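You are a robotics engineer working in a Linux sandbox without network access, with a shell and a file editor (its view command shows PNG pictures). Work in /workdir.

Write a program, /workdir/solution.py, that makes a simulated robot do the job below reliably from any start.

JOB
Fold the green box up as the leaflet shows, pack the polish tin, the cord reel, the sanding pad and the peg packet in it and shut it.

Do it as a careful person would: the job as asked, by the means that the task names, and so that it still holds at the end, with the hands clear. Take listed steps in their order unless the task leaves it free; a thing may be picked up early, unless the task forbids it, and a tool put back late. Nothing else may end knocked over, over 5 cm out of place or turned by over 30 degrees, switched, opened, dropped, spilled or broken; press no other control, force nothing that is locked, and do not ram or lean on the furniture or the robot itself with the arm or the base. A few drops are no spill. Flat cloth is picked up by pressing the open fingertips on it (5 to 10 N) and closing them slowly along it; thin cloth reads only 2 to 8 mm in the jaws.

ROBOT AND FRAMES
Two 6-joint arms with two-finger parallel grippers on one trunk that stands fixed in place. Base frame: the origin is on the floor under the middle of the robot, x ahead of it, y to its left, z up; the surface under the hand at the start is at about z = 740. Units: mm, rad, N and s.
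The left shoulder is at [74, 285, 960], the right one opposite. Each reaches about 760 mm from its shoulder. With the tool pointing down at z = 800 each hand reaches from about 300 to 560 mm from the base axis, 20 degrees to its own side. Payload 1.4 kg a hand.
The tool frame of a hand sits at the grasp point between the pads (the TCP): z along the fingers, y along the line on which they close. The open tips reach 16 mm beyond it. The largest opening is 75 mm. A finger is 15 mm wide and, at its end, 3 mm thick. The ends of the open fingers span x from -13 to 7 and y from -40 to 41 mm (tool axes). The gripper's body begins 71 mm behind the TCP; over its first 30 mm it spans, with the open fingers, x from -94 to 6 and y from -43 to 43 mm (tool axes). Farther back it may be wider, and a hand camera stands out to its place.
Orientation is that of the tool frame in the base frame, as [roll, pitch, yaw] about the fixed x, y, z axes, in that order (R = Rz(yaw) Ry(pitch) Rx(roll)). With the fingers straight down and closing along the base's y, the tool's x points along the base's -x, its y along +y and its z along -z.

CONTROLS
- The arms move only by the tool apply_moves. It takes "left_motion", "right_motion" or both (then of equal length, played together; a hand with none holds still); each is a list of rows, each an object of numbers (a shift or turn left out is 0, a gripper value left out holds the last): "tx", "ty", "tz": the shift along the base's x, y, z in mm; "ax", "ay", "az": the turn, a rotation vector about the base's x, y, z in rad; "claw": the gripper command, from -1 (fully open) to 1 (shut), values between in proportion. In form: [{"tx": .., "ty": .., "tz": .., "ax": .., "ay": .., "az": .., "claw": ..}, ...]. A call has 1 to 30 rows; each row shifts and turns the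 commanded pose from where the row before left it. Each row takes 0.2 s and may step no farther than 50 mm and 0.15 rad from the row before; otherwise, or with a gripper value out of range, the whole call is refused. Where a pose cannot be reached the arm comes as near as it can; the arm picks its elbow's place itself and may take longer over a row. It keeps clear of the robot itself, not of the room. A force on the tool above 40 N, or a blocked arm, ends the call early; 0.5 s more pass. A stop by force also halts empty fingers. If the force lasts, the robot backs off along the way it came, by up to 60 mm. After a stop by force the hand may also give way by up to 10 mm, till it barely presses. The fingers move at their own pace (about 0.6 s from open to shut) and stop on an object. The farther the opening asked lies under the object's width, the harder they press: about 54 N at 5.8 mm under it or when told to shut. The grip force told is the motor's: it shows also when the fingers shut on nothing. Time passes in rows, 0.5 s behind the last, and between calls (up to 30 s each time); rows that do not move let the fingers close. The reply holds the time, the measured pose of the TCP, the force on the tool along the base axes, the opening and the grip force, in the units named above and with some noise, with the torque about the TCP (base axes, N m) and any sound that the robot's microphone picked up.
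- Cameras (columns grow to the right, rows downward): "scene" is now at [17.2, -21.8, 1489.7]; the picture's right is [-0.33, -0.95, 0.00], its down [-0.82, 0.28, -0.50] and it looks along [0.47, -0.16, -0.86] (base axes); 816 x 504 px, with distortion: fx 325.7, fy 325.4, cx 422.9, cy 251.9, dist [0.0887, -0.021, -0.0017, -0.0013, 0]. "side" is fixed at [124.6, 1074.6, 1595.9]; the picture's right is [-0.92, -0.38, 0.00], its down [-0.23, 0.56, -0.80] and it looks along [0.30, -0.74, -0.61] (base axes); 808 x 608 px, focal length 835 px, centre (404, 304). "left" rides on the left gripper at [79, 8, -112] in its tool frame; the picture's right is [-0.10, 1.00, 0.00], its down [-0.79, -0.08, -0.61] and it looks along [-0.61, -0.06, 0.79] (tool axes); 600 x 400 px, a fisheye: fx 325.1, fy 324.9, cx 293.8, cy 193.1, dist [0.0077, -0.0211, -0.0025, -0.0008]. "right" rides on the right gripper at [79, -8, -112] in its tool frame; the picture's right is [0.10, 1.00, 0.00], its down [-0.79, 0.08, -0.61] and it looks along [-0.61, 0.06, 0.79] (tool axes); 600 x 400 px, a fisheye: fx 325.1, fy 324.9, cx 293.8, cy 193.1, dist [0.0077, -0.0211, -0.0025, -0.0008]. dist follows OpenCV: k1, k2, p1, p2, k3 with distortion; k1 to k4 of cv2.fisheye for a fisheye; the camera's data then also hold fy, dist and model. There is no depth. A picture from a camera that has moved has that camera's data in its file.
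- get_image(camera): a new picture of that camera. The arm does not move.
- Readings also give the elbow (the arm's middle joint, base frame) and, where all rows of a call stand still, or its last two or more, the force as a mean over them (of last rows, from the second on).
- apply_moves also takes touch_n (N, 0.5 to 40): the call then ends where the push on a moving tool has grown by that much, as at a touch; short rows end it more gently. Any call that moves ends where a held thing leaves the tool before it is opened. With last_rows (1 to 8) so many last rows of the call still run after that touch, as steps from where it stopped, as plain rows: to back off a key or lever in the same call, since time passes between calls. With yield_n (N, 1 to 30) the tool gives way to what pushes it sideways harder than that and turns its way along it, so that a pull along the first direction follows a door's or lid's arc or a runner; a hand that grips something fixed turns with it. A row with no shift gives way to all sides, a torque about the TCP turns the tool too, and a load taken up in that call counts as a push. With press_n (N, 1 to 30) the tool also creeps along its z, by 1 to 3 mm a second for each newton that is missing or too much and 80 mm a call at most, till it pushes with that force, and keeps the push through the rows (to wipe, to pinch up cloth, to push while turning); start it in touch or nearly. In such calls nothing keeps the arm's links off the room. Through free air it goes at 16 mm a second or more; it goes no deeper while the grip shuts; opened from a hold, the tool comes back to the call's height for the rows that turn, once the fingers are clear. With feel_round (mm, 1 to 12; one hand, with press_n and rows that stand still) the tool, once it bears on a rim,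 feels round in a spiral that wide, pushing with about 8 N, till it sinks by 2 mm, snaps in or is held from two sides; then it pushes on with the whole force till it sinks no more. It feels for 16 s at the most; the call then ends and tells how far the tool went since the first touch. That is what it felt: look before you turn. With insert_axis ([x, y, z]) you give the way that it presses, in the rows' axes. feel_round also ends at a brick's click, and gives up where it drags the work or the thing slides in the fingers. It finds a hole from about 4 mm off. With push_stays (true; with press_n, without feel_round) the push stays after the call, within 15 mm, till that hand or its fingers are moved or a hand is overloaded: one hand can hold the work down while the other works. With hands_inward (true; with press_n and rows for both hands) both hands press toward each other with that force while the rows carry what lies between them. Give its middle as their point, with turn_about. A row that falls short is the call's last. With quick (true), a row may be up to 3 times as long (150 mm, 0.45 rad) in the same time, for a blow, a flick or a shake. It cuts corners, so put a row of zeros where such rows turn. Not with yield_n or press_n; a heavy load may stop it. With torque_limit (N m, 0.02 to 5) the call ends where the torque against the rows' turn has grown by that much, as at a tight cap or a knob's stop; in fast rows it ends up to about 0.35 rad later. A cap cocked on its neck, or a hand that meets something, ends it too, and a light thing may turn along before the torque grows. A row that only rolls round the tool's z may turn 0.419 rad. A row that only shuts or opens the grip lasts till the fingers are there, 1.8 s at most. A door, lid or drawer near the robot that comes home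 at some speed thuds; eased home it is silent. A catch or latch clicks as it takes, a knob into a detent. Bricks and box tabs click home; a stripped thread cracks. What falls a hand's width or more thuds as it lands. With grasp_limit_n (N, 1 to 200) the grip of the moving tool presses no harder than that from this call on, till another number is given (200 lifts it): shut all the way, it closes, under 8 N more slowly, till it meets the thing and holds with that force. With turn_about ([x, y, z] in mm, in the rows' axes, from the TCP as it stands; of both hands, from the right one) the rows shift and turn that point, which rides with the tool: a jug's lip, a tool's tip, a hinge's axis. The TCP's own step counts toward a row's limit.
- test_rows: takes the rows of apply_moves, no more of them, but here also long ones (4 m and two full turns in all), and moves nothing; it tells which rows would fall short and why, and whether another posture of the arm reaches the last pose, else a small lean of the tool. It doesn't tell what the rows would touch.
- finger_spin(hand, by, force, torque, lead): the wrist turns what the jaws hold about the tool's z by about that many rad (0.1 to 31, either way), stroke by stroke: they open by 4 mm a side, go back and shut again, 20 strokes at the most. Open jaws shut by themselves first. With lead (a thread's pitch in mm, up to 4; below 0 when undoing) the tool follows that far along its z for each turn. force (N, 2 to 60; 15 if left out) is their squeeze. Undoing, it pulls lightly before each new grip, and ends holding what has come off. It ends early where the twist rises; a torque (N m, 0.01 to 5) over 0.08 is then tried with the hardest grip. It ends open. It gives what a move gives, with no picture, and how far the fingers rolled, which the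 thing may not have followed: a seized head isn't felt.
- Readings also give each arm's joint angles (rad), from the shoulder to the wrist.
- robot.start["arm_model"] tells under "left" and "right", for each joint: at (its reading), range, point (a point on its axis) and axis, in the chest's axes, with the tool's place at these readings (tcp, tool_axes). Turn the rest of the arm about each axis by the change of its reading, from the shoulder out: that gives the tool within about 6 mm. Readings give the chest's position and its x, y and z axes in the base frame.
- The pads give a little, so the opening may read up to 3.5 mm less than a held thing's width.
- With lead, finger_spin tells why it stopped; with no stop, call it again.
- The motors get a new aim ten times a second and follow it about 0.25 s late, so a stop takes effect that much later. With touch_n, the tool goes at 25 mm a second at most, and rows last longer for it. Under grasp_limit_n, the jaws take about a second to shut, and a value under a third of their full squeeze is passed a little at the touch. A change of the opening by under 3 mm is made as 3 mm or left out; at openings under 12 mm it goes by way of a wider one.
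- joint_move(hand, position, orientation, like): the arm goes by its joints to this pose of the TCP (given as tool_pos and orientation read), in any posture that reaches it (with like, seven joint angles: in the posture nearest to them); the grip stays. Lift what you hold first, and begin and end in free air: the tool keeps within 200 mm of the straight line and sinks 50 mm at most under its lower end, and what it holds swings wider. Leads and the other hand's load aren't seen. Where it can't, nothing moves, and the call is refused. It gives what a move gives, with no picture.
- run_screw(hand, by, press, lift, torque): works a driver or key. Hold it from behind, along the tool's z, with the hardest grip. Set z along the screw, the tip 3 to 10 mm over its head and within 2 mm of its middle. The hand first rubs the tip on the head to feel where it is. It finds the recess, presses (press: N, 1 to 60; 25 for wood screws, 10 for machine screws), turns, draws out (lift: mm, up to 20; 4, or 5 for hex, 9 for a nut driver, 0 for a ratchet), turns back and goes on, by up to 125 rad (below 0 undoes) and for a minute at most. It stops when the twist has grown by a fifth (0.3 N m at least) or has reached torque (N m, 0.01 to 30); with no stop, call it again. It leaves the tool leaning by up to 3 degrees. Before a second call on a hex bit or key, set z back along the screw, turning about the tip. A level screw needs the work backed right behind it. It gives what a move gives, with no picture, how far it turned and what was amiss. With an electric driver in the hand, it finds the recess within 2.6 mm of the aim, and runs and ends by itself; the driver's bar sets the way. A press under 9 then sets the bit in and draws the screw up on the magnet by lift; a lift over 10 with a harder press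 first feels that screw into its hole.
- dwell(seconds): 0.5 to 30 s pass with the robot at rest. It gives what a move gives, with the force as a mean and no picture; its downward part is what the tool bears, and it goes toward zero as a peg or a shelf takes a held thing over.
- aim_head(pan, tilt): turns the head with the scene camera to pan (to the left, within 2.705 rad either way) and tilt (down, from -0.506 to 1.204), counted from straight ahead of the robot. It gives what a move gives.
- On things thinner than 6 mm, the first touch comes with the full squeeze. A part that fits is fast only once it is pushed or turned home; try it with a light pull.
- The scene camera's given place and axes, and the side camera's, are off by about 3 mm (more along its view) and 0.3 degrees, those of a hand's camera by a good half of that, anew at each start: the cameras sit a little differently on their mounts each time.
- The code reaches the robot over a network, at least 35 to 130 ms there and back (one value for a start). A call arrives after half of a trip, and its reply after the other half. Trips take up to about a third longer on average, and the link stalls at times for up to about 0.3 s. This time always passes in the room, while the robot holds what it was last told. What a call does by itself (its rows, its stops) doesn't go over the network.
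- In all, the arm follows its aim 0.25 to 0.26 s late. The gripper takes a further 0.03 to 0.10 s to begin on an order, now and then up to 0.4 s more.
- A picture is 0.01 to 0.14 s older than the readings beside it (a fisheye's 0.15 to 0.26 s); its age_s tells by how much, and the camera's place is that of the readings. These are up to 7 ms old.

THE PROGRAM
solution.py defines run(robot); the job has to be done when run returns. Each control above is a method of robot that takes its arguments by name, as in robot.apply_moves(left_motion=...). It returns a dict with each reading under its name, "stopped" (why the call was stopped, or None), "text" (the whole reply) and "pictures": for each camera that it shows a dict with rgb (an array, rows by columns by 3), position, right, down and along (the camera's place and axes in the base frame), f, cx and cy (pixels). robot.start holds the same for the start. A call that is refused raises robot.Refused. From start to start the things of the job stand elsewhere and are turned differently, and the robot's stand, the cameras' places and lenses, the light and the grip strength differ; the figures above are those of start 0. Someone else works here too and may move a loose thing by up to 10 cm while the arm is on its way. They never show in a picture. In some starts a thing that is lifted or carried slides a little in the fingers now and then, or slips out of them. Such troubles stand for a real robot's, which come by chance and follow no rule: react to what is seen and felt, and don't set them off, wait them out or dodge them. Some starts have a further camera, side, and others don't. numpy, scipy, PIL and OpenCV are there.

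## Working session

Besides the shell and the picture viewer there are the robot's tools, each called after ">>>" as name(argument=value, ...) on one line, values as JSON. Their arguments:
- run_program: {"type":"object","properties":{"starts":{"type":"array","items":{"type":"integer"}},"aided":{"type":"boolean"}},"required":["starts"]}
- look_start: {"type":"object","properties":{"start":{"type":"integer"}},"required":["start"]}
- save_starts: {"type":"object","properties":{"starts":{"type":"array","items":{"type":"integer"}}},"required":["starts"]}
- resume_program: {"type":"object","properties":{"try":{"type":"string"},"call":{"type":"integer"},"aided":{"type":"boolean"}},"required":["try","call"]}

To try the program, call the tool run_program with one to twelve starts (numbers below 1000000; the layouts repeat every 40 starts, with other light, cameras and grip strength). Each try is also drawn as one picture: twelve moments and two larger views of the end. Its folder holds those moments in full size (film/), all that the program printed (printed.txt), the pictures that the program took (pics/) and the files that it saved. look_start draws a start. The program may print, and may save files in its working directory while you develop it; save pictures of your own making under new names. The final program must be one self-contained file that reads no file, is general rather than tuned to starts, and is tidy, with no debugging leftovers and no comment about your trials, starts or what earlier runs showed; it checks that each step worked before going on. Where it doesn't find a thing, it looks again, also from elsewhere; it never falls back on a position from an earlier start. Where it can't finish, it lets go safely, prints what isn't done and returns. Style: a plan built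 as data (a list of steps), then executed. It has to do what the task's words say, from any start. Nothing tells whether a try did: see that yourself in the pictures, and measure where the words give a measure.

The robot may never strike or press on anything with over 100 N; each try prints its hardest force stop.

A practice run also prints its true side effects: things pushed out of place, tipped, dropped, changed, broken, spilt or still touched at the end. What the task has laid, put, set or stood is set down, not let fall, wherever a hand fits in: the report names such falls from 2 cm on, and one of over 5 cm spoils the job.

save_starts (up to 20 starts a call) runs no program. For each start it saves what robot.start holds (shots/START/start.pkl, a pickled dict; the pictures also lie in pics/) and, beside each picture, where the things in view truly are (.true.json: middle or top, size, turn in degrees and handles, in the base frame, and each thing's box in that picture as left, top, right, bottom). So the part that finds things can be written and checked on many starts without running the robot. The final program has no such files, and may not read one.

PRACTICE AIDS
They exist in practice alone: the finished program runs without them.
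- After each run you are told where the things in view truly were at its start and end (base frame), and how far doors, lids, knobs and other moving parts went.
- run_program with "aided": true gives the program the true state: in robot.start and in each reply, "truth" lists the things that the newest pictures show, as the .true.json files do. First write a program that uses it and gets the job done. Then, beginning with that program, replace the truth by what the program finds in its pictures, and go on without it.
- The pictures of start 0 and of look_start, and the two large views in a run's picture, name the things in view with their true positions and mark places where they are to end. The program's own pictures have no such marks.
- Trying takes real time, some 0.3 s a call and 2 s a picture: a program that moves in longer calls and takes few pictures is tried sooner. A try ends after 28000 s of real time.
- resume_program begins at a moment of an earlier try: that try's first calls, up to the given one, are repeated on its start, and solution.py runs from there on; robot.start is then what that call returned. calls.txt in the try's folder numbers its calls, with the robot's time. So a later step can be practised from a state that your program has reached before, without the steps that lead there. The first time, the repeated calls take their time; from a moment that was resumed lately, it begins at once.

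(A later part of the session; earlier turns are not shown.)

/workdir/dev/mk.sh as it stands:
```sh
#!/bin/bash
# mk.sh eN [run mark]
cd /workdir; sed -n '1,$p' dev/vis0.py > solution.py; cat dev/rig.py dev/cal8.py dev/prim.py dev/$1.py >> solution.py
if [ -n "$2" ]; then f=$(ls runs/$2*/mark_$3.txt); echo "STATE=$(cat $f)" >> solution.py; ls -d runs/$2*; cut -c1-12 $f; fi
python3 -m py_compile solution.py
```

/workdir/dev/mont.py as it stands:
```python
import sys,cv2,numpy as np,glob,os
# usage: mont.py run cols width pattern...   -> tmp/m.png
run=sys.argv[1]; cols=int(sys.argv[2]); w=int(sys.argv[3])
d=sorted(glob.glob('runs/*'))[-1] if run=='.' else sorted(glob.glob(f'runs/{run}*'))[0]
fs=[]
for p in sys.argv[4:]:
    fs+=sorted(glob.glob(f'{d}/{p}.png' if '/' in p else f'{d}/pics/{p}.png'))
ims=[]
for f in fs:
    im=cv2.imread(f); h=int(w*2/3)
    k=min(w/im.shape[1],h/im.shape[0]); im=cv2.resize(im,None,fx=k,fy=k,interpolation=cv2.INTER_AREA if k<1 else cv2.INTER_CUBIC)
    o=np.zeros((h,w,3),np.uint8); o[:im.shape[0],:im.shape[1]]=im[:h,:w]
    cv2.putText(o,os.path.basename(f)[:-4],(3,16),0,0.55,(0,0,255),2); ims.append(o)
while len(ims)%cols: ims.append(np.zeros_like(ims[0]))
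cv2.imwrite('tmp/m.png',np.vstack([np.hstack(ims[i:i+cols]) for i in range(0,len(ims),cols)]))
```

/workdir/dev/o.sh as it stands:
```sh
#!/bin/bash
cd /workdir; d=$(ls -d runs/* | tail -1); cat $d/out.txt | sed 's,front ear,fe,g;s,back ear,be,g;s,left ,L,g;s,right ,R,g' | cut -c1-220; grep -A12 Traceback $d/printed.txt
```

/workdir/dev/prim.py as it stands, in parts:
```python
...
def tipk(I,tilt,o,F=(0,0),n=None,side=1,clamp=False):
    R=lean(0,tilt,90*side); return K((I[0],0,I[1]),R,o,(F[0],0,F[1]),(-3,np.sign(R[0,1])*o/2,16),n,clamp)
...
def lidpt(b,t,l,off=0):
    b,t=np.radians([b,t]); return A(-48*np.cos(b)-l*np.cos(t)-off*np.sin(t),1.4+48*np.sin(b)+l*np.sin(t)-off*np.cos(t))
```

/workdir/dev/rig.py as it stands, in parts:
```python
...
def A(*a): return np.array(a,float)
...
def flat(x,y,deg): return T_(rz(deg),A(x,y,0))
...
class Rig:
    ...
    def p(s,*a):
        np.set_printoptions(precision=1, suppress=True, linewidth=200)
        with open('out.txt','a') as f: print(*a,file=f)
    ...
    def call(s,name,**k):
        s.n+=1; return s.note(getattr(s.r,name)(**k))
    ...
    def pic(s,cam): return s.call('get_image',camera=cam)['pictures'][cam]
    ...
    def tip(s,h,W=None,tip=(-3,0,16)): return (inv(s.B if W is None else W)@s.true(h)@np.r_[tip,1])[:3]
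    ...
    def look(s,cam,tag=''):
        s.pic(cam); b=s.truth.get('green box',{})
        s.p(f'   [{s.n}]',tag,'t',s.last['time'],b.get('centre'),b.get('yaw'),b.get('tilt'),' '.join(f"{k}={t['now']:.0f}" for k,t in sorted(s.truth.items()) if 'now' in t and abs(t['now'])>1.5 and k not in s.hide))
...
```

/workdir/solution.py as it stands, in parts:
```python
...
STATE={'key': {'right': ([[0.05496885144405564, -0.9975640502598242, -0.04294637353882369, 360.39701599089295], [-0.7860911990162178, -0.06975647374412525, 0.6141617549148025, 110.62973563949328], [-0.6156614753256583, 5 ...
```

```bash
cd /workdir; dev/o.sh
```

```text
   [489] held t 863.4 [371.0, -46.0, 741.0] 4.0 0 Lbe=86 Llid wing=99 lid flap=64 Rbe=162 Rlid wing=102
   [491] rest t 866.6 [371.0, -46.0, 741.0] 4.0 0 Lbe=86 Llid wing=99 lid flap=64 Rbe=96 Rlid wing=102
   [499] held t 879.4 [371.0, -46.0, 741.0] 4.0 0 Lbe=165 Llid wing=99 lid flap=64 Rbe=95 Rlid wing=102
   [501] rest t 882.7 [371.0, -46.0, 741.0] 4.0 0 Lbe=98 Llid wing=99 lid flap=64 Rbe=95 Rlid wing=102
MARK e 501
   [504]  t 889.5 [371.0, -46.0, 741.0] 4.0 0 Lbe=98 Llid wing=99 lid flap=90 Rbe=95 Rlid wing=102
   [507] up t 897.5 [371.0, -46.0, 742.0] 4.0 0 Lbe=98 Llid wing=99 lid=11 lid flap=49 Rbe=95 Rlid wing=102
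[507]  l tip=[-36.7  21.1 220.3] F=[-1.9 -1.2 -0.2] open=2.1
   [509] rest t 902.5 [371.0, -46.0, 741.0] 4.0 0 back wall=26 Lbe=98 Llid wing=99 lid=11 lid flap=61 Rbe=95 Rlid wing=102
MARK a 509
  [510] TEXT stopped in row 17 (Rhand): the force on the tool passed its limit at 40 N (the readings are from after the stop); the commanded pose is now the measured one
   SHORT/STOP stopped in row 17 (Rhand): the force on the tool passed its limit at 40 N (the readings are from after the stop); the commanded pose is now the measured one
   [511] behind t 906.7 [372.0, -47.0, 741.0] 4.0 0 back wall=26 Lbe=98 Llid wing=99 lid flap=62 Rbe=95 Rlid wing=102
   [513] 45 50 t 908.6 [374.0, -75.0, 742.0] 4.0 1 back wall=26 Lbe=98 Llid wing=99 lid=2 lid flap=62 Rbe=95 Rlid wing=102
   [515] 62 75 t 910.2 [375.0, -90.0, 742.0] 4.0 0 back wall=56 Lbe=97 Llid wing=99 lid=5 lid flap=62 Rbe=95 Rlid wing=102
   [517] 75 95 t 911.8 [377.0, -130.0, 742.0] 4.0 0 back wall=61 Lbe=97 Llid wing=99 lid=7 lid flap=62 Rbe=95 Rlid wing=102
   [519] low t 915.0 [382.0, -167.0, 741.0] 4.0 0 back wall=21 Lbe=97 Llid wing=99 lid=30 lid flap=61 Rbe=87 Rlid wing=101
MARK b 519
   [521] 110 t 916.1 [382.0, -167.0, 741.0] 4.0 0 back wall=22 Lbe=97 Llid wing=99 lid=31 lid flap=61 Rbe=87 Rlid wing=101
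   [523] brace t 921.9 [394.0, -155.0, 741.0] 8.0 0 back wall=24 Lbe=97 Llid wing=99 lid=33 lid flap=61 Rbe=85 Rlid wing=101
   [525] 125 t 923.1 [393.0, -162.0, 741.0] 7.0 0 back wall=24 Lbe=97 Llid wing=99 lid=32 lid flap=61 Rbe=85 Rlid wing=101
[525]  l tip=[23.4 -2.5 83.3] F=[ 0.1 -1.3 -0.3] open=50.4
   [527] 140 t 924.4 [392.0, -168.0, 741.0] 5.0 0 back wall=23 Lbe=97 Llid wing=99 lid=31 lid flap=61 Rbe=85 Rlid wing=101
[527]  l tip=[-0.4 -2.6 30.5] F=[-1.1 -0.9  0.4] open=53.4
   [529] 150 t 925.7 [391.0, -175.0, 741.0] 4.0 0 back wall=23 Lbe=97 Llid wing=99 lid=31 lid flap=61 Rbe=85 Rlid wing=101
[529]  l tip=[-2.6 -4.4 25.5] F=[ 0.5  3.  -2.5] open=53.4
   [531] 160 t 926.9 [392.0, -187.0, 742.0] 4.0 0 back wall=23 Lbe=97 Llid wing=99 lid=31 lid flap=61 Rbe=85 Rlid wing=101
[531]  l tip=[-3.3 -3.5 27. ] F=[-0.5  2.3 -1.3] open=50.4
MARK c 534
```

```bash
cd /workdir; cat > dev/e37.py <<'E'
def run(robot):
    g=Rig(robot,STATE); L='left'; Rr='right'; g.hide=('left front ear','right front ear','left side','right side','front wall','wall top','inner wall')
    W=g.B@flat(0,86.5,-90)
    def Q(b,t,l,tilt,o,off=3,F=0,**k): 
        tt=np.radians(t); return tipk(lidpt(b,t,l,off),tilt,o,F=F*A(np.sin(tt),np.cos(tt)),**k)
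    rows=g.rows(L,[tipk((-230,250),20,0),tipk((-250,120),58,0),Q(30,25,150,58,0,off=10)],W,30,.12)
    for i in range(0,len(rows),2):
        r=g.call('apply_moves',left_motion=rows[i:i+2]); g.p(i,g.tip(L,W),r['left_wrist_force'],r['left_opening'],'|',g.tip(Rr),r['right_wrist_force'],r['right_opening'],r['right_joint angles'])
    g.look('scene'); g.pic('side')
E
dev/mk.sh e37 055 a; grep -n "" runs/055_start8/calls.txt | sed -n '505,513p' | cut -c1-200
```

```text
runs/055_start8
{'key': {'ri
505:505 895.0 s apply_moves
506:506 897.5 s dwell
507:507 897.5 s get_image
508:508 902.5 s apply_moves
509:509 902.6 s get_image
510:510 906.7 s apply_moves
511:511 906.8 s get_image
512:512 908.6 s apply_moves
513:513 908.6 s get_image
```

>>> resume_program(try="runs/055_start8", call=509, aided=true)

```text
start 8: the program ran to its end; ended at 911 s after 11 calls; force stops 0; side effects: kit box is still touched; kit box roll is still touched; kit box lid is still touched; picture: runs/056_start8/film.png
truly, at the start (base frame, mm): green box middle [384.0, -27.0, 741.0], turned 3.0 degrees; polish tin middle [382.0, -286.0, 750.0], turned 178.0 degrees; green box inside top [384.0, -25.0, 743.0], turned 3.0 degrees; cord reel middle [547.0, -278.0, 751.0], turned 79.0 degrees; sanding pad middle [291.0, -368.0, 750.0], turned -25.0 degrees; peg packet middle [245.0, -227.0, 750.0], turned 78.0 degrees; green box left side middle [274.0, -32.0, 741.0], turned to 0.0 degrees (shut 90.0, open 0.0); green box left back ear middle [269.0, 78.0, 741.0], turned to 0.0 degrees (shut 90.0, open 0.0); green box left front ear middle [280.0, -145.0, 741.0], turned to -0.0 degrees (shut 90.0, open 0.0); green box back wall middle [379.0, 84.0, 741.0], turned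 to -0.0 degrees (shut 90.0, open 0.0); green box front wall middle [390.0, -138.0, 741.0], turned to -0.0 degrees (shut 90.0, open 0.0); green box wall top middle [391.0, -165.0, 741.0], turned to -0.0 degrees (shut 90.0, open 0.0); green box left lid wing middle [273.0, 187.0, 741.0], turned to 0.0 degrees (shut 90.0, open 0.0); green box inner wall middle [393.0, -192.0, 741.0], turned to 0.0 degrees (shut 90.0, open 0.0); green box right side middle [495.0, -21.0, 741.0], turned to 0.0 degrees (shut 90.0, open 0.0); green box lid middle [374.0, 189.0, 741.0], turned to 0.0 degrees (shut 90.0, open 0.0)
truly, at the end (base frame, mm): green box middle [372.0, -48.0, 741.0], turned 4.0 degrees; polish tin middle [420.0, -422.0, 750.0], turned 178.0 degrees; green box inside top [371.0, -46.0, 743.0], turned 4.0 degrees; sanding pad middle [291.0, -368.0, 750.0], turned -25.0 degrees; peg packet middle [245.0, -227.0, 750.0], turned 78.0 degrees; green box lid flap middle [354.0, 229.0, 853.0], turned to 61.3 degrees (shut 90.0, open 0.0); green box inner wall middle [377.0, -127.0, 766.0], turned to 87.4 degrees (shut 90.0, open 0.0); green box front wall middle [377.0, -134.0, 766.0], turned to 89.4 degrees (shut 90.0, open 0.0); green box wall top middle [377.0, -131.0, 789.0], turned to 91.8 degrees (shut 90.0, open 0.0); green box lid middle [359.0, 155.0, 798.0], turned to -1.0 degrees (shut 90.0, open 0.0); green box right side middle [457.0, -42.0, 766.0], turned to 91.0 degrees (shut 90.0, open 0.0); green box left side middle [285.0, -53.0, 766.0], turned to 90.3 degrees (shut 90.0, open 0.0); green box left lid wing middle [280.0, 145.0, 816.0], turned to 99.0 degrees (shut 90.0, open 0.0); green box right lid wing middle [437.0, 155.0, 816.0], turned to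 101.5 degrees (shut 90.0, open 0.0); green box right back ear middle [426.0, 36.0, 765.0], turned to 95.4 degrees (shut 90.0, open 0.0); green box left back ear middle [307.0, 28.0, 765.0], turned to 97.7 degrees (shut 90.0, open 0.0)
truly, parts that move: green box left side turns from 90 (shut) to 0 (open) degrees: 0 at the start, 0 to 90.4 on the way, 90.3 at the end; green box left back ear turns from 90 (shut) to 0 (open) degrees: 0 at the start, 0 to 165.4 on the way, 97.7 at the end; green box left front ear turns from 90 (shut) to 0 (open) degrees: -0 at the start, -0 to -0 on the way, -0 at the end; green box back wall turns from 90 (shut) to 0 (open) degrees: -0 at the start, -0.1 to 25.6 on the way, 25.6 at the end; green box front wall turns from 90 (shut) to 0 (open) degrees: -0 at the start, -0 to 89.4 on the way, 89.4 at the end; green box wall top turns from 90 (shut) to 0 (open) degrees: -0 at the start, -0 to 91.9 on the way, 91.8 at the end; green box left lid wing turns from 90 (shut) to 0 (open) degrees: 0 at the start, 0 to 99.1 on the way, 99 at the end; green box inner wall turns from 90 (shut) to 0 (open) degrees: 0 at the start, 0 to 87.4 on the way, 87.4 at the end
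```

```bash
cd /workdir; dev/o.sh; python3 dev/mont.py . 2 800 '*'
```

```text
0 [-156.    17.2  222.4] [-0.6, 0.1, -2.2] 30.3 | [  3.7 -36.1   6.4] [1.4, 0.2, 20.0] 40.5 [0.426, 0.611, 0.0, 2.035, 0.267, 1.016, -1.129]
2 [-179.5   12.8  233.8] [-4.3, -0.1, -1.5] 20.4 | [  3.7 -36.1   6.4] [0.9, -0.6, 19.6] 40.5 [0.426, 0.611, 0.0, 2.035, 0.267, 1.016, -1.129]
4 [-204.5    7.8  242.3] [-3.9, -1.1, -2.9] 10.5 | [  3.7 -36.2   6.4] [1.2, 0.4, 19.7] 40.5 [0.426, 0.611, 0.0, 2.035, 0.267, 1.016, -1.129]
6 [-229.    -0.3  251.3] [-3.6, -1.0, -3.0] 0.0 | [  3.7 -36.1   6.4] [0.0, 1.5, 19.6] 40.5 [0.426, 0.611, 0.0, 2.035, 0.267, 1.014, -1.129]
8 [-236.6    0.4  209. ] [0.0, -0.3, 0.5] 0.0 | [  3.6 -36.1   6.4] [-0.3, 0.9, 19.8] 40.5 [0.426, 0.611, 0.0, 2.035, 0.267, 1.014, -1.129]
10 [-243.6    1.7  166.8] [-3.2, -1.7, -0.6] 0.0 | [  3.6 -36.1   6.4] [0.8, 0.5, 20.2] 40.5 [0.426, 0.611, 0.0, 2.035, 0.267, 1.014, -1.129]
12 [-248.2    0.7  121.9] [-1.5, -1.2, 0.7] 0.0 | [  3.6 -36.1   6.4] [1.0, 0.5, 20.0] 40.5 [0.426, 0.611, 0.0, 2.035, 0.267, 1.014, -1.129]
14 [-202.9    1.1   92.6] [1.4, -0.2, -0.4] 0.0 | [  3.6 -36.1   6.4] [0.6, 2.0, 19.4] 40.5 [0.426, 0.611, 0.0, 2.035, 0.267, 1.014, -1.129]
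16 [-182.5    0.6   80. ] [1.3, -0.2, -0.1] 0.0 | [  3.6 -36.8   6.5] [0.0, 0.6, 18.8] 40.5 [0.424, 0.611, 0.0, 2.037, 0.267, 1.012, -1.129]
   [519]  t 911.1 [372.0, -48.0, 741.0] 4.0 0 back wall=26 Lbe=98 Llid wing=99 lid flap=61 Rbe=95 Rlid wing=102
```

View /workdir/tmp/m.png

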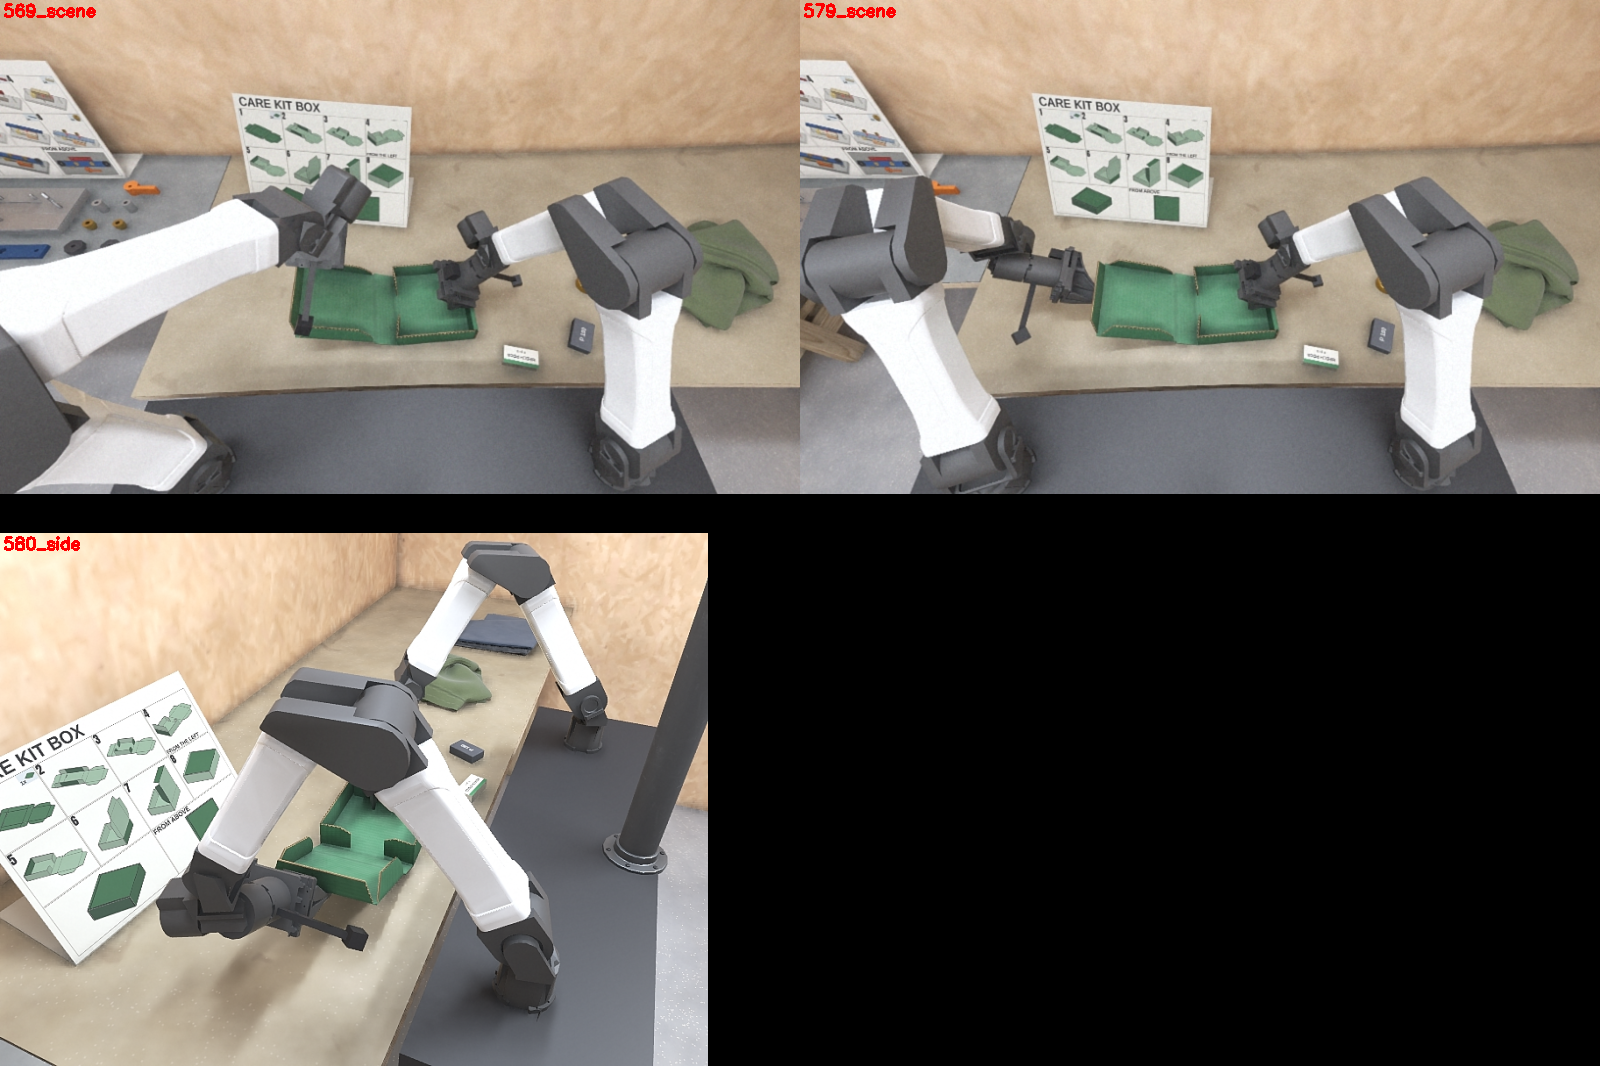

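```bash
cd /workdir; ls; ls dev runs | head -150; wc -l dev/*.py; cat dev/mk.sh dev/o.sh
```

```text
__pycache__
dev
pics
runs
shots
solution.py
start0
tmp
dev:
cal8.py
crop.py
e1.py
e10.py
e11.py
e12.py
e13.py
e14.py
e15.py
e16.py
e17.py
e18.py
e19.py
e2.py
e20.py
e21.py
e22.py
e23.py
e24.py
e25.py
e26.py
e27.py
e28.py
e29.py
e3.py
e30.py
e31.py
e32.py
e33.py
e34.py
e35.py
e36.py
e37.py
e4.py
e5.py
e6.py
e7.py
e8.py
e9.py
lib0.py
lib1.py
mk.sh
mont.py
o.sh
prim.py
rig.py
vis0.py

runs:
003_start8
004_start48
004_start8
005_start8
006_start8
007_start8
008_start8
009_start8
010_start8
011_start8
012_start8
013_start8
014_start8
015_start8
016_start8
017_start8
018_start8
019_start8
020_start8
021_start8
022_start8
023_start8
024_start8
025_start8
026_start8
027_start8
028_start8
029_start8
030_start8
031_start8
032_start8
033_start8
034_start8
035_start8
036_start8
037_start8
038_start8
039_start8
040_start48
040_start8
041_start8
042_start8
043_start8
044_start8
045_start8
046_start8
047_start8
048_start8
049_start8
050_start8
051_start8
052_start8
053_start8
054_start8
055_start8
056_start8
    3 dev/cal8.py
   11 dev/crop.py
   32 dev/e1.py
   11 dev/e10.py
   17 dev/e11.py
   10 dev/e12.py
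   21 dev/e13.py
   23 dev/e14.py
   19 dev/e15.py
   27 dev/e16.py
   33 dev/e17.py
   12 dev/e18.py
    7 dev/e19.py
   17 dev/e2.py
   19 dev/e20.py
   11 dev/e21.py
   21 dev/e22.py
   10 dev/e23.py
   24 dev/e24.py
   19 dev/e25.py
    4 dev/e26.py
    8 dev/e27.py
   10 dev/e28.py
   17 dev/e29.py
   27 dev/e3.py
   23 dev/e30.py
    8 dev/e31.py
   10 dev/e32.py
   15 dev/e33.py
   10 dev/e34.py
   10 dev/e35.py
   24 dev/e36.py
    9 dev/e37.py
    9 dev/e4.py
   14 dev/e5.py
   29 dev/e6.py
   35 dev/e7.py
    9 dev/e8.py
   17 dev/e9.py
   59 dev/lib0.py
   45 dev/lib1.py
   15 dev/mont.py
  273 dev/prim.py
  119 dev/rig.py
   85 dev/vis0.py
 1231 total
#!/bin/bash
# mk.sh eN [run mark]
cd /workdir; sed -n '1,$p' dev/vis0.py > solution.py; cat dev/rig.py dev/cal8.py dev/prim.py dev/$1.py >> solution.py
if [ -n "$2" ]; then f=$(ls runs/$2*/mark_$3.txt); echo "STATE=$(cat $f)" >> solution.py; ls -d runs/$2*; cut -c1-12 $f; fi
python3 -m py_compile solution.py
#!/bin/bash
cd /workdir; d=$(ls -d runs/* | tail -1); cat $d/out.txt | sed 's,front ear,fe,g;s,back ear,be,g;s,left ,L,g;s,right ,R,g' | cut -c1-220; grep -A12 Traceback $d/printed.txt
```

```bash
cd /workdir; cat dev/rig.py; cat dev/vis0.py; cat dev/cal8.py
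```

```text
import numpy as np, cv2, pickle, time
from scipy.spatial.transform import Rotation as Rot
inv=np.linalg.inv
def A(*a): return np.array(a,float)
def rv(v): return cv2.Rodrigues(np.asarray(v,float))[0]
def logr(R): return Rot.from_matrix(R).as_rotvec()
def rx(d): return rv([np.radians(d),0,0])
def ry(d): return rv([0,np.radians(d),0])
def rz(d): return rv([0,0,np.radians(d)])
DOWN=np.diag([-1.,1,-1])
KP=A(72,72,72,16,16,8)
KNOWN=('time:','left_','right_','chest','head pan','left joints allow','right joints allow','taken','stops so far')
def lean(az,tilt,spin=0):
    a=np.radians(az); return rv(np.radians(tilt)*A(np.sin(a),-np.cos(a),0))@rz(spin)@DOWN
def boxT(x,y,deg): return T_(rz(deg),A(x,y,740))
def flat(x,y,deg): return T_(rz(deg),A(x,y,0))
SHOULDER={'left':A(60,300,960),'right':A(60,-300,960)}
LOW=A(-2.5,-1.536,-1.25,-1.536,-1.536,-2.059); HIGH=A(2.5,2.059,1.484,1.536,1.536,2.059)
TOOL=np.array([[0,0,1.],[0,1,0],[-1,0,0]])
LINKS=((A(0,0,0),2),(A(20,0,0),1),(A(0,0,264),1),(A(245,0,60),1),(A(74,0,0),2),(A(0,0,0),0))
def fk(h,q):
    p=SHOULDER[h].copy(); R=np.eye(3); pts=[]; axs=[]
    for (d,i),a in zip(LINKS,q):
        p=p+R@d; pts.append(p); axs.append(R[:,i]); R=R@rv(np.eye(3)[i]*a)
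    return T_(R@TOOL,p+R@A(166.3,0,-44)),np.array(pts),np.array(axs)
def ik(h,T):
    w=T[:3,3]-166.3*T[:3,2]-44*T[:3,0]-SHOULDER[h]; a=np.arctan2(w[1],w[0])
    M=rv([0,0,-a])@T[:3,:3]@TOOL.T
    e=np.arcsin(np.clip(M[1,0],-1,1)); g=np.arctan2(-M[2,0],M[0,0]); f=np.arctan2(-M[1,2],M[1,1])
    if g<-np.pi/2: g+=2*np.pi
    r,z=np.hypot(w[0],w[1])-20-74*np.cos(g),w[2]+74*np.sin(g); L1,L2=264.,np.hypot(245,60)
    bend=np.arccos(np.clip((r*r+z*z-L1*L1-L2*L2)/(2*L1*L2),-1,1))
    b=np.arctan2(r,z)-np.arctan2(L2*np.sin(bend),L1+L2*np.cos(bend)); c=bend-np.pi/2+np.arctan2(60,245)
    return A(a,b,c,g-b-c,e,f)
def room(q): return np.degrees(np.minimum(q-LOW,HIGH-q)).min()
class K:
    def __init__(s,p,R,o=None,F=(0,0,0),tip=(-3,0,16),n=None,clamp=False):
        s.p=np.asarray(p,float); s.R=R; s.o=o; s.F=np.asarray(F,float); s.tip=np.asarray(tip,float); s.n=n; s.clamp=clamp
class Rig:
    hide=()
    def __init__(s,robot,state):
        s.r=robot; s.key={h:(np.array(a),np.array(b)) for h,(a,b) in state.get('key',{}).items()}; s.last={}; s.truth={}; s.n=state.get('n',0); s.note(robot.start)
        s.cal={h:np.array(v) for h,v in state['cal'].items()}; s.B=np.array(state['B'])
        s.cmd={h:np.array(state['cmd'][h]) if 'cmd' in state else s.read(h) for h in s.cal}
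        s.o=dict(state.get('o',{h:75. for h in s.cal}))
    def mark(s,name):
        st=dict(key={h:(a.tolist(),b.tolist()) for h,(a,b) in s.key.items()},n=s.n,cal={h:v.tolist() for h,v in s.cal.items()},B=s.B.tolist(),cmd={h:v.tolist() for h,v in s.cmd.items()},o={h:float(v) for h,v in s.o.items()})
        open(f'mark_{name}.txt','w').write(repr(st)); s.p('MARK',name,s.n)
    def p(s,*a):
        np.set_printoptions(precision=1, suppress=True, linewidth=200)
        with open('out.txt','a') as f: print(*a,file=f)
    def note(s,r):
        s.last={**s.last,**r}
        for t in r.get('truth') or []: s.truth[t['name'].replace('green box ','')]=t
        for l in r['text'].split('\n'):
            if not any(l.startswith(k) for k in KNOWN): s.p(f'  [{s.n}] TEXT',l[:200])
        return r
    def call(s,name,**k):
        s.n+=1; return s.note(getattr(s.r,name)(**k))
    def wait(s,t): return s.call('dwell',seconds=t)
    def pic(s,cam): return s.call('get_image',camera=cam)['pictures'][cam]
    def read(s,h): return toolT(s.last,h)
    def opening(s,h): return s.last[h+'_opening']
    def q(s,h): return ik(h,s.read(h))
    def parts(s,h):
        x=s.cal[h]; c=A(400,0,800); R=rv(x[9:12]/200)
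        return T_(R,c-R@c+x[6:9]),T_(np.eye(3),x[12:15]),x[:6]/200*(A(1,1,1,1,-1,1) if h=='right' else A(-1,1,1,1,1,-1))
    def true(s,h):
        L,Rr,dq=s.parts(h); return L@fk(h,s.q(h)+dq)[0]@Rr
    def tip(s,h,W=None,tip=(-3,0,16)): return (inv(s.B if W is None else W)@s.true(h)@np.r_[tip,1])[:3]
    def aim(s,h,k,W,q0):
        L,Rr,dq=s.parts(h); T=W@T_(k.R,k.p-k.R@k.tip)
        q=ik(h,inv(L)@T@inv(Rr)); Tt,pts,axs=fk(h,q)
        push=np.cross(axs,(Tt@np.r_[k.tip,1])[:3]-pts)@(W[:3,:3]@k.F)/1000/KP
        c=q+push-dq
        if room(c)<0: s.p('UNREACH',h,k.p,c*57.3)
        return fk(h,np.clip(c,LOW,HIGH))[0],q
    def rows(s,h,keys,W,step,turn):
        out=[]; T0=s.cmd[h]; q=s.q(h); o0=s.o[h]
        for k in keys:
            T,q=s.aim(h,k,W,q); d=T[:3,3]-T0[:3,3]; w=logr(T[:3,:3]@T0[:3,:3].T)
            n=max(k.n or 1,int(np.ceil(max(np.linalg.norm(d)/step,np.linalg.norm(w)/turn))))
            for i in range(n):
                row=dict(zip(('tx','ty','tz','ax','ay','az'),map(float,np.r_[d,w]/n)))
                if k.clamp: row['claw']=1.
                elif k.o is not None: row['claw']=float(np.clip(1-(o0+(k.o-o0)*(i+1)/n)/37.5,-1,1))
                out.append(row)
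            T0=T
            if k.o is not None: o0=k.o
        s.cmd[h]=T0; s.o[h]=o0
        return out
    def go(s,keys,W=None,step=20,turn=0.12,**kw):
        W=s.B if W is None else W
        keys={h:k if isinstance(k,list) else [k] for h,k in keys.items()}
        rows={h:s.rows(h,k,W,step,turn) for h,k in keys.items()}
        for h,k in keys.items(): s.key[h]=(W@T_(k[-1].R,k[-1].p),k[-1].tip)
        m=max(len(r) for r in rows.values())
        for r in rows.values(): r+=[{'tx':0.}]*(m-len(r))
        for i in range(0,m,30):
            r=s.call('apply_moves',**{h+'_motion':v[i:i+30] for h,v in rows.items()},**kw)
            if i+30>=m:
                with open('sag.txt','a') as f:
                    for h in rows: print(s.n,h,*ik(h,s.cmd[h]).round(4),*s.q(h).round(4),*r[h+'_wrist_force'],int(bool(r['stopped'])),file=f)
            if r['stopped'] or 'out of reach' in r['text']:
                s.p('   SHORT/STOP',r['stopped'])
                for h in rows: s.cmd[h]=s.read(h)
                return False
        return True
    def show(s,h,tag='',W=None,tip=(-3,0,16)):
        W=s.B if W is None else W; R=W[:3,:3].T
        s.p(f"[{s.n}] {tag} {h[0]} tip={s.tip(h,W,tip)} F={R@s.last[h+'_wrist_force']} open={s.last[h+'_opening']}")
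    def look(s,cam,tag=''):
        s.pic(cam); b=s.truth.get('green box',{})
        s.p(f'   [{s.n}]',tag,'t',s.last['time'],b.get('centre'),b.get('yaw'),b.get('tilt'),' '.join(f"{k}={t['now']:.0f}" for k,t in sorted(s.truth.items()) if 'now' in t and abs(t['now'])>1.5 and k not in s.hide))
    def locate(s):
        """box pose from the truth of the panels that lie flat or whose pivots are on the base"""
        s.pic('scene'); b=s.truth['green box']; c=np.array(b['centre'][:2]); yaw=b['yaw']
        s.B=boxT(c[0],c[1],yaw)
    def ang(s,name): return s.truth[name]['now']
import numpy as np, cv2, pickle
from scipy.spatial.transform import Rotation as Rot
from scipy.ndimage import map_coordinates
from scipy.optimize import least_squares
np.set_printoptions(precision=2, suppress=True, linewidth=200)
def rv(v): return Rot.from_rotvec(np.asarray(v,float)).as_matrix()
def logr(R): return Rot.from_matrix(R).as_rotvec()
def T_(R,p):
    T=np.eye(4); T[:3,:3]=R; T[:3,3]=p; return T
def camT(p):
    R=np.array([p['right'],p['down'],p['along']]).T; u,_,v=np.linalg.svd(R); return T_(u@v,p['position'])
def pix(p,q):
    d=np.asarray(p.get('dist',[0]*5)); fy=p.get('fy',p['f'])
    if p.get('model')=='fisheye':
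        r=np.hypot(q[...,0],q[...,1])+1e-9; t=np.arctan2(r,q[...,2]); t2=t*t
        k=t*(1+t2*(d[0]+t2*(d[1]+t2*(d[2]+t2*d[3]))))/r; x,y=q[...,0]*k,q[...,1]*k; bad=t>1.2
    else:
        z=np.maximum(q[...,2],1e-3); a,b=q[...,0]/z,q[...,1]/z; r2=a*a+b*b; k=1+r2*(d[0]+r2*(d[1]+r2*d[4]))
        x=a*k+2*d[2]*a*b+d[3]*(r2+2*a*a); y=b*k+d[2]*(r2+2*b*b)+2*d[3]*a*b; bad=r2>2.6
    o=np.stack([p['f']*x+p['cx'],fy*y+p['cy']],-1); o[bad]=-1e4
    return o
def proj(p,T,P): return pix(p,(P-T[:3,3])@T[:3,:3])
def rectify(p,T,B,S=2.5,ur=(-150,150),vr=(-205,350),z=1.4):
    V,U=np.meshgrid(np.arange(*vr,1/S),np.arange(*ur,1/S))
    P=np.stack([U,V,np.full_like(U,z)],-1)@B[:3,:3].T+B[:3,3]
    m=proj(p,T,P).astype(np.float32)
    return cv2.remap(p['rgb'],m[...,0],m[...,1],cv2.INTER_CUBIC),m
HALF=[(0,-188.3),(30,-188.3),(31,-191),(63,-191),(64,-188.3),(80.5,-188.3),(83.5,-141.4),(83.5,-134.6),(86.5,-134.6),(86.5,-86.5),(89.5,-83.3),(89.5,-143),(123,-143),(133,-124),(133,-83.3),(134.5,-83.3),(134.5,83.3),(133,83.3),(133,119),(122,138.3),(89.5,138.3),(89.5,83.3),(86.5,86.5),(86.5,134.5),(82,134.5),(82,140),(97,151),(122,183),(122,275),(82,290),(82,297.5),(77,297.5),(65,336.5),(0,336.5)]
def edge_samples(half=HALF,step=4,skip=()):
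    P=[];N=[];I=[]
    for sg in (1,-1):
        for i in range(len(half)-1):
            a,b=np.array(half[i],float),np.array(half[i+1],float); L=np.linalg.norm(b-a)
            if L<10 or i in skip: continue
            t=(b-a)/L; n=np.array([t[1],-t[0]])
            for s in np.linspace(2.5,L-2.5,max(2,int(L/step))):
                q=a+t*s; P.append([sg*q[0],q[1],1.4]); N.append([sg*n[0],n[1],0]); I.append(i+(100 if sg<0 else 0))
    return np.array(P),np.array(N),np.array(I)
def search(p,T,P,N,rng):
    rgb=p['rgb'].astype(np.float32); g=rgb[...,1]-rgb[...,0]; s=rgb.sum(-1)
    a=proj(p,T,P); t=proj(p,T,P+np.cross(N,[0,0,1.]))-a; n=np.stack([t[:,1],-t[:,0]],-1); n/=np.linalg.norm(n,axis=1,keepdims=True)+1e-9
    n*=np.sign(((proj(p,T,P+N)-a)*n).sum(1))[:,None]
    k=np.arange(-rng-4,rng+4.1,0.5); tt=np.stack([-n[:,1],n[:,0]],-1)
    def prof(im): return np.mean([map_coordinates(im,[(a[:,1]+o*tt[:,1])[:,None]+n[:,1:2]*k,(a[:,0]+o*tt[:,0])[:,None]+n[:,0:1]*k],order=1,cval=np.nan) for o in (-1,0,1)],0)
    G=prof(g); S=prof(s); c=G/(S+30)
    d=np.zeros(len(P)); ok=np.zeros(len(P),bool)
    for i in range(len(P)):
        ins=c[i,:-12]; out=c[i,12:]; so=np.max([S[i,12:],np.r_[S[i,16:],[0]*4]],0); kk=k[6:-6]
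        sc=np.where((ins>0.08)&(out<0.03)&(so>0.7*S[i,:-12]),(c[i,4:-8]-c[i,8:-4])-0.001*np.abs(kk),-1); sc=np.nan_to_num(sc,nan=-1)
        j=np.argmax(sc)
        if sc[j]<=0: continue
        w=G[i,j:j+13]; hi,lo=w[:2].mean(),w[-2:].mean()
        if not hi-lo>10: continue
        d[i]=k[j]+0.5*(np.clip((w-lo)/(hi-lo),-.2,1.2).sum()-0.5); ok[i]=True
    return a+n*d[:,None],n,ok
def fitcam(p,T,P,N,ranges=(30,20,10,5,3)):
    T0=T.copy(); x=np.zeros(6)
    mk=lambda x:T_(rv(x[3:]/200)@T0[:3,:3],T0[:3,3]+x[:3])
    for r in ranges:
        q,n,ok=search(p,mk(x),P,N,r)
        f=lambda x:np.r_[((proj(p,mk(x),P[ok])-q[ok])*n[ok]).sum(1),x/15]
        sol=least_squares(f,x,loss='cauchy',f_scale=max(0.5,r/5)); x=sol.x
    res=np.full(len(P),np.nan); res[ok]=sol.fun[:-6]
    return mk(x),res,np.linalg.inv(sol.jac.T@sol.jac)
class Arm:
    def __init__(s,m,chest=(0,0,960.)):
        k=[0,1,3,4,5,6]; s.k=k
        s.at=np.array(m['at'])[k]; s.rng=np.array(m['range'])[k]; s.pt=np.array(m['point'])[k]+chest; s.ax=np.array(m['axis'])[k]; s.ax/=np.linalg.norm(s.ax,axis=1)[:,None]
        u,_,v=np.linalg.svd(np.array(m['tool_axes']).T); s.T0=T_(u@v,np.array(m['tcp'])+chest)
    def fk(s,q,full=False):
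        T=np.eye(4); pts=[];axs=[];Ts=[]
        for i in range(6):
            pts.append(T[:3,:3]@s.pt[i]+T[:3,3]); axs.append(T[:3,:3]@s.ax[i])
            R=cv2.Rodrigues(s.ax[i]*(q[i]-s.at[i]))[0]; T=T@T_(R,s.pt[i]-R@s.pt[i]); Ts.append(T)
        T=T@s.T0
        return (T,np.array(pts),np.array(axs),Ts) if full else T
    def ik(s,T,q0=None):
        q=(s.at if q0 is None else q0).copy()
        for it in range(60):
            F,pts,axs,_=s.fk(q,True); e=np.r_[T[:3,3]-F[:3,3],200*cv2.Rodrigues(T[:3,:3]@F[:3,:3].T)[0].ravel()]
            if np.linalg.norm(e)<0.02: break
            J=np.vstack([np.cross(axs,F[:3,3]-pts).T,200*axs.T]); dq=np.linalg.solve(J.T@J+100*np.eye(6),J.T@e)
            q=np.clip(q+dq*min(1,0.4/np.abs(dq).max()),s.rng[:,0],s.rng[:,1])
        return q,np.linalg.norm(e)
def toolT(r,h): return T_(Rot.from_euler('xyz',r[h+'_orientation']).as_matrix(),r[h+'_tool_pos'])
CAL8 = {'left': [-1.58, 1.54, -1.07, -14.53, -4.27, 17.45, -17.01, 4.98, 2.27, 0.46, -1.85, 0.29, 0.13, 1.32, -0.53], 'right': [-0.97, 2.96, 3.11, -6.43, -5.31, -1.72, -0.9, -0.87, 7.33, -0.58, -3.29, -0.02, -2.29, -0.68, -0.28]}

MODEL={'left': {'at': [0.86778, 0.49148, 0.0, 1.31772, 1.34321, 1.57411, 0.86516], 'range': [[-2.58309, 3.01942], [-1.53589, 2.05949], [0.0, 0.0], [0.03491, 3.05433], [-1.53589, 1.53589], [0.03491, 3.10669], [-2.05949, 2.05949]], 'point': [[60.0, 300.0, -40.9], [72.9, 284.7, 0.0], [72.9, 284.7, 0.0], [153.5, 189.7, 232.7], [316.5, -2.8, 233.2], [341.6, -32.3, 158.7], [315.9, -1.8, 123.9]], 'axis': [[0.0, 0.0, -1.0], [0.7629, 0.6465, 0.0], [0.0, 0.0, 0.0], [0.7629, 0.6465, 0.0], [0.7629, 0.6465, 0.0], [0.6465, -0.7629, -0.0109], [0.0045, -0.0105, 0.9999]], 'slides': [False, False, False, False, False, False, False], 'tcp': [271.3, -0.3, -6.9], 'tool_axes':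 [[-1.0, 0.0026, 0.0045], [0.0026, 0.9999, 0.0104], [-0.0045, 0.0105, -0.9999]]}, 'right': {'at': [-0.11746, -0.03002, 0.0, 1.84377, 1.33046, 1.56608, -0.12287], 'range': [[-2.58309, 3.01942], [-1.53589, 2.05949], [0.0, 0.0], [0.03491, 3.05433], [-1.53589, 1.53589], [0.03491, 3.10669], [-2.05949, 2.05949]], 'point': [[60.0, -300.0, -40.9], [79.9, -302.3, 0.0], [79.9, -302.3, 0.0], [72.0, -301.4, 263.9], [322.5, -331.0, 263.2], [361.5, -335.6, 189.1], [322.2, -330.8, 153.9]], 'axis': [[0.0, 0.0, 1.0], [0.1172, 0.9931, 0.0], [0.0, 0.0, 0.0], [0.1172, 0.9931, 0.0], [0.1172, 0.9931, 0.0], [-0.9931, 0.1172, 0.0027], [-0.0021, 0.005, -1.0]], 'slides': [False, False, False, False, False, False, False], 'tcp': [277.9, -330.4, 23.0], 'tool_axes': [[-1.0, -0.0053, 0.0021], [-0.0053, 1.0, 0.005], [-0.0021, 0.005, -1.0]]}}
```

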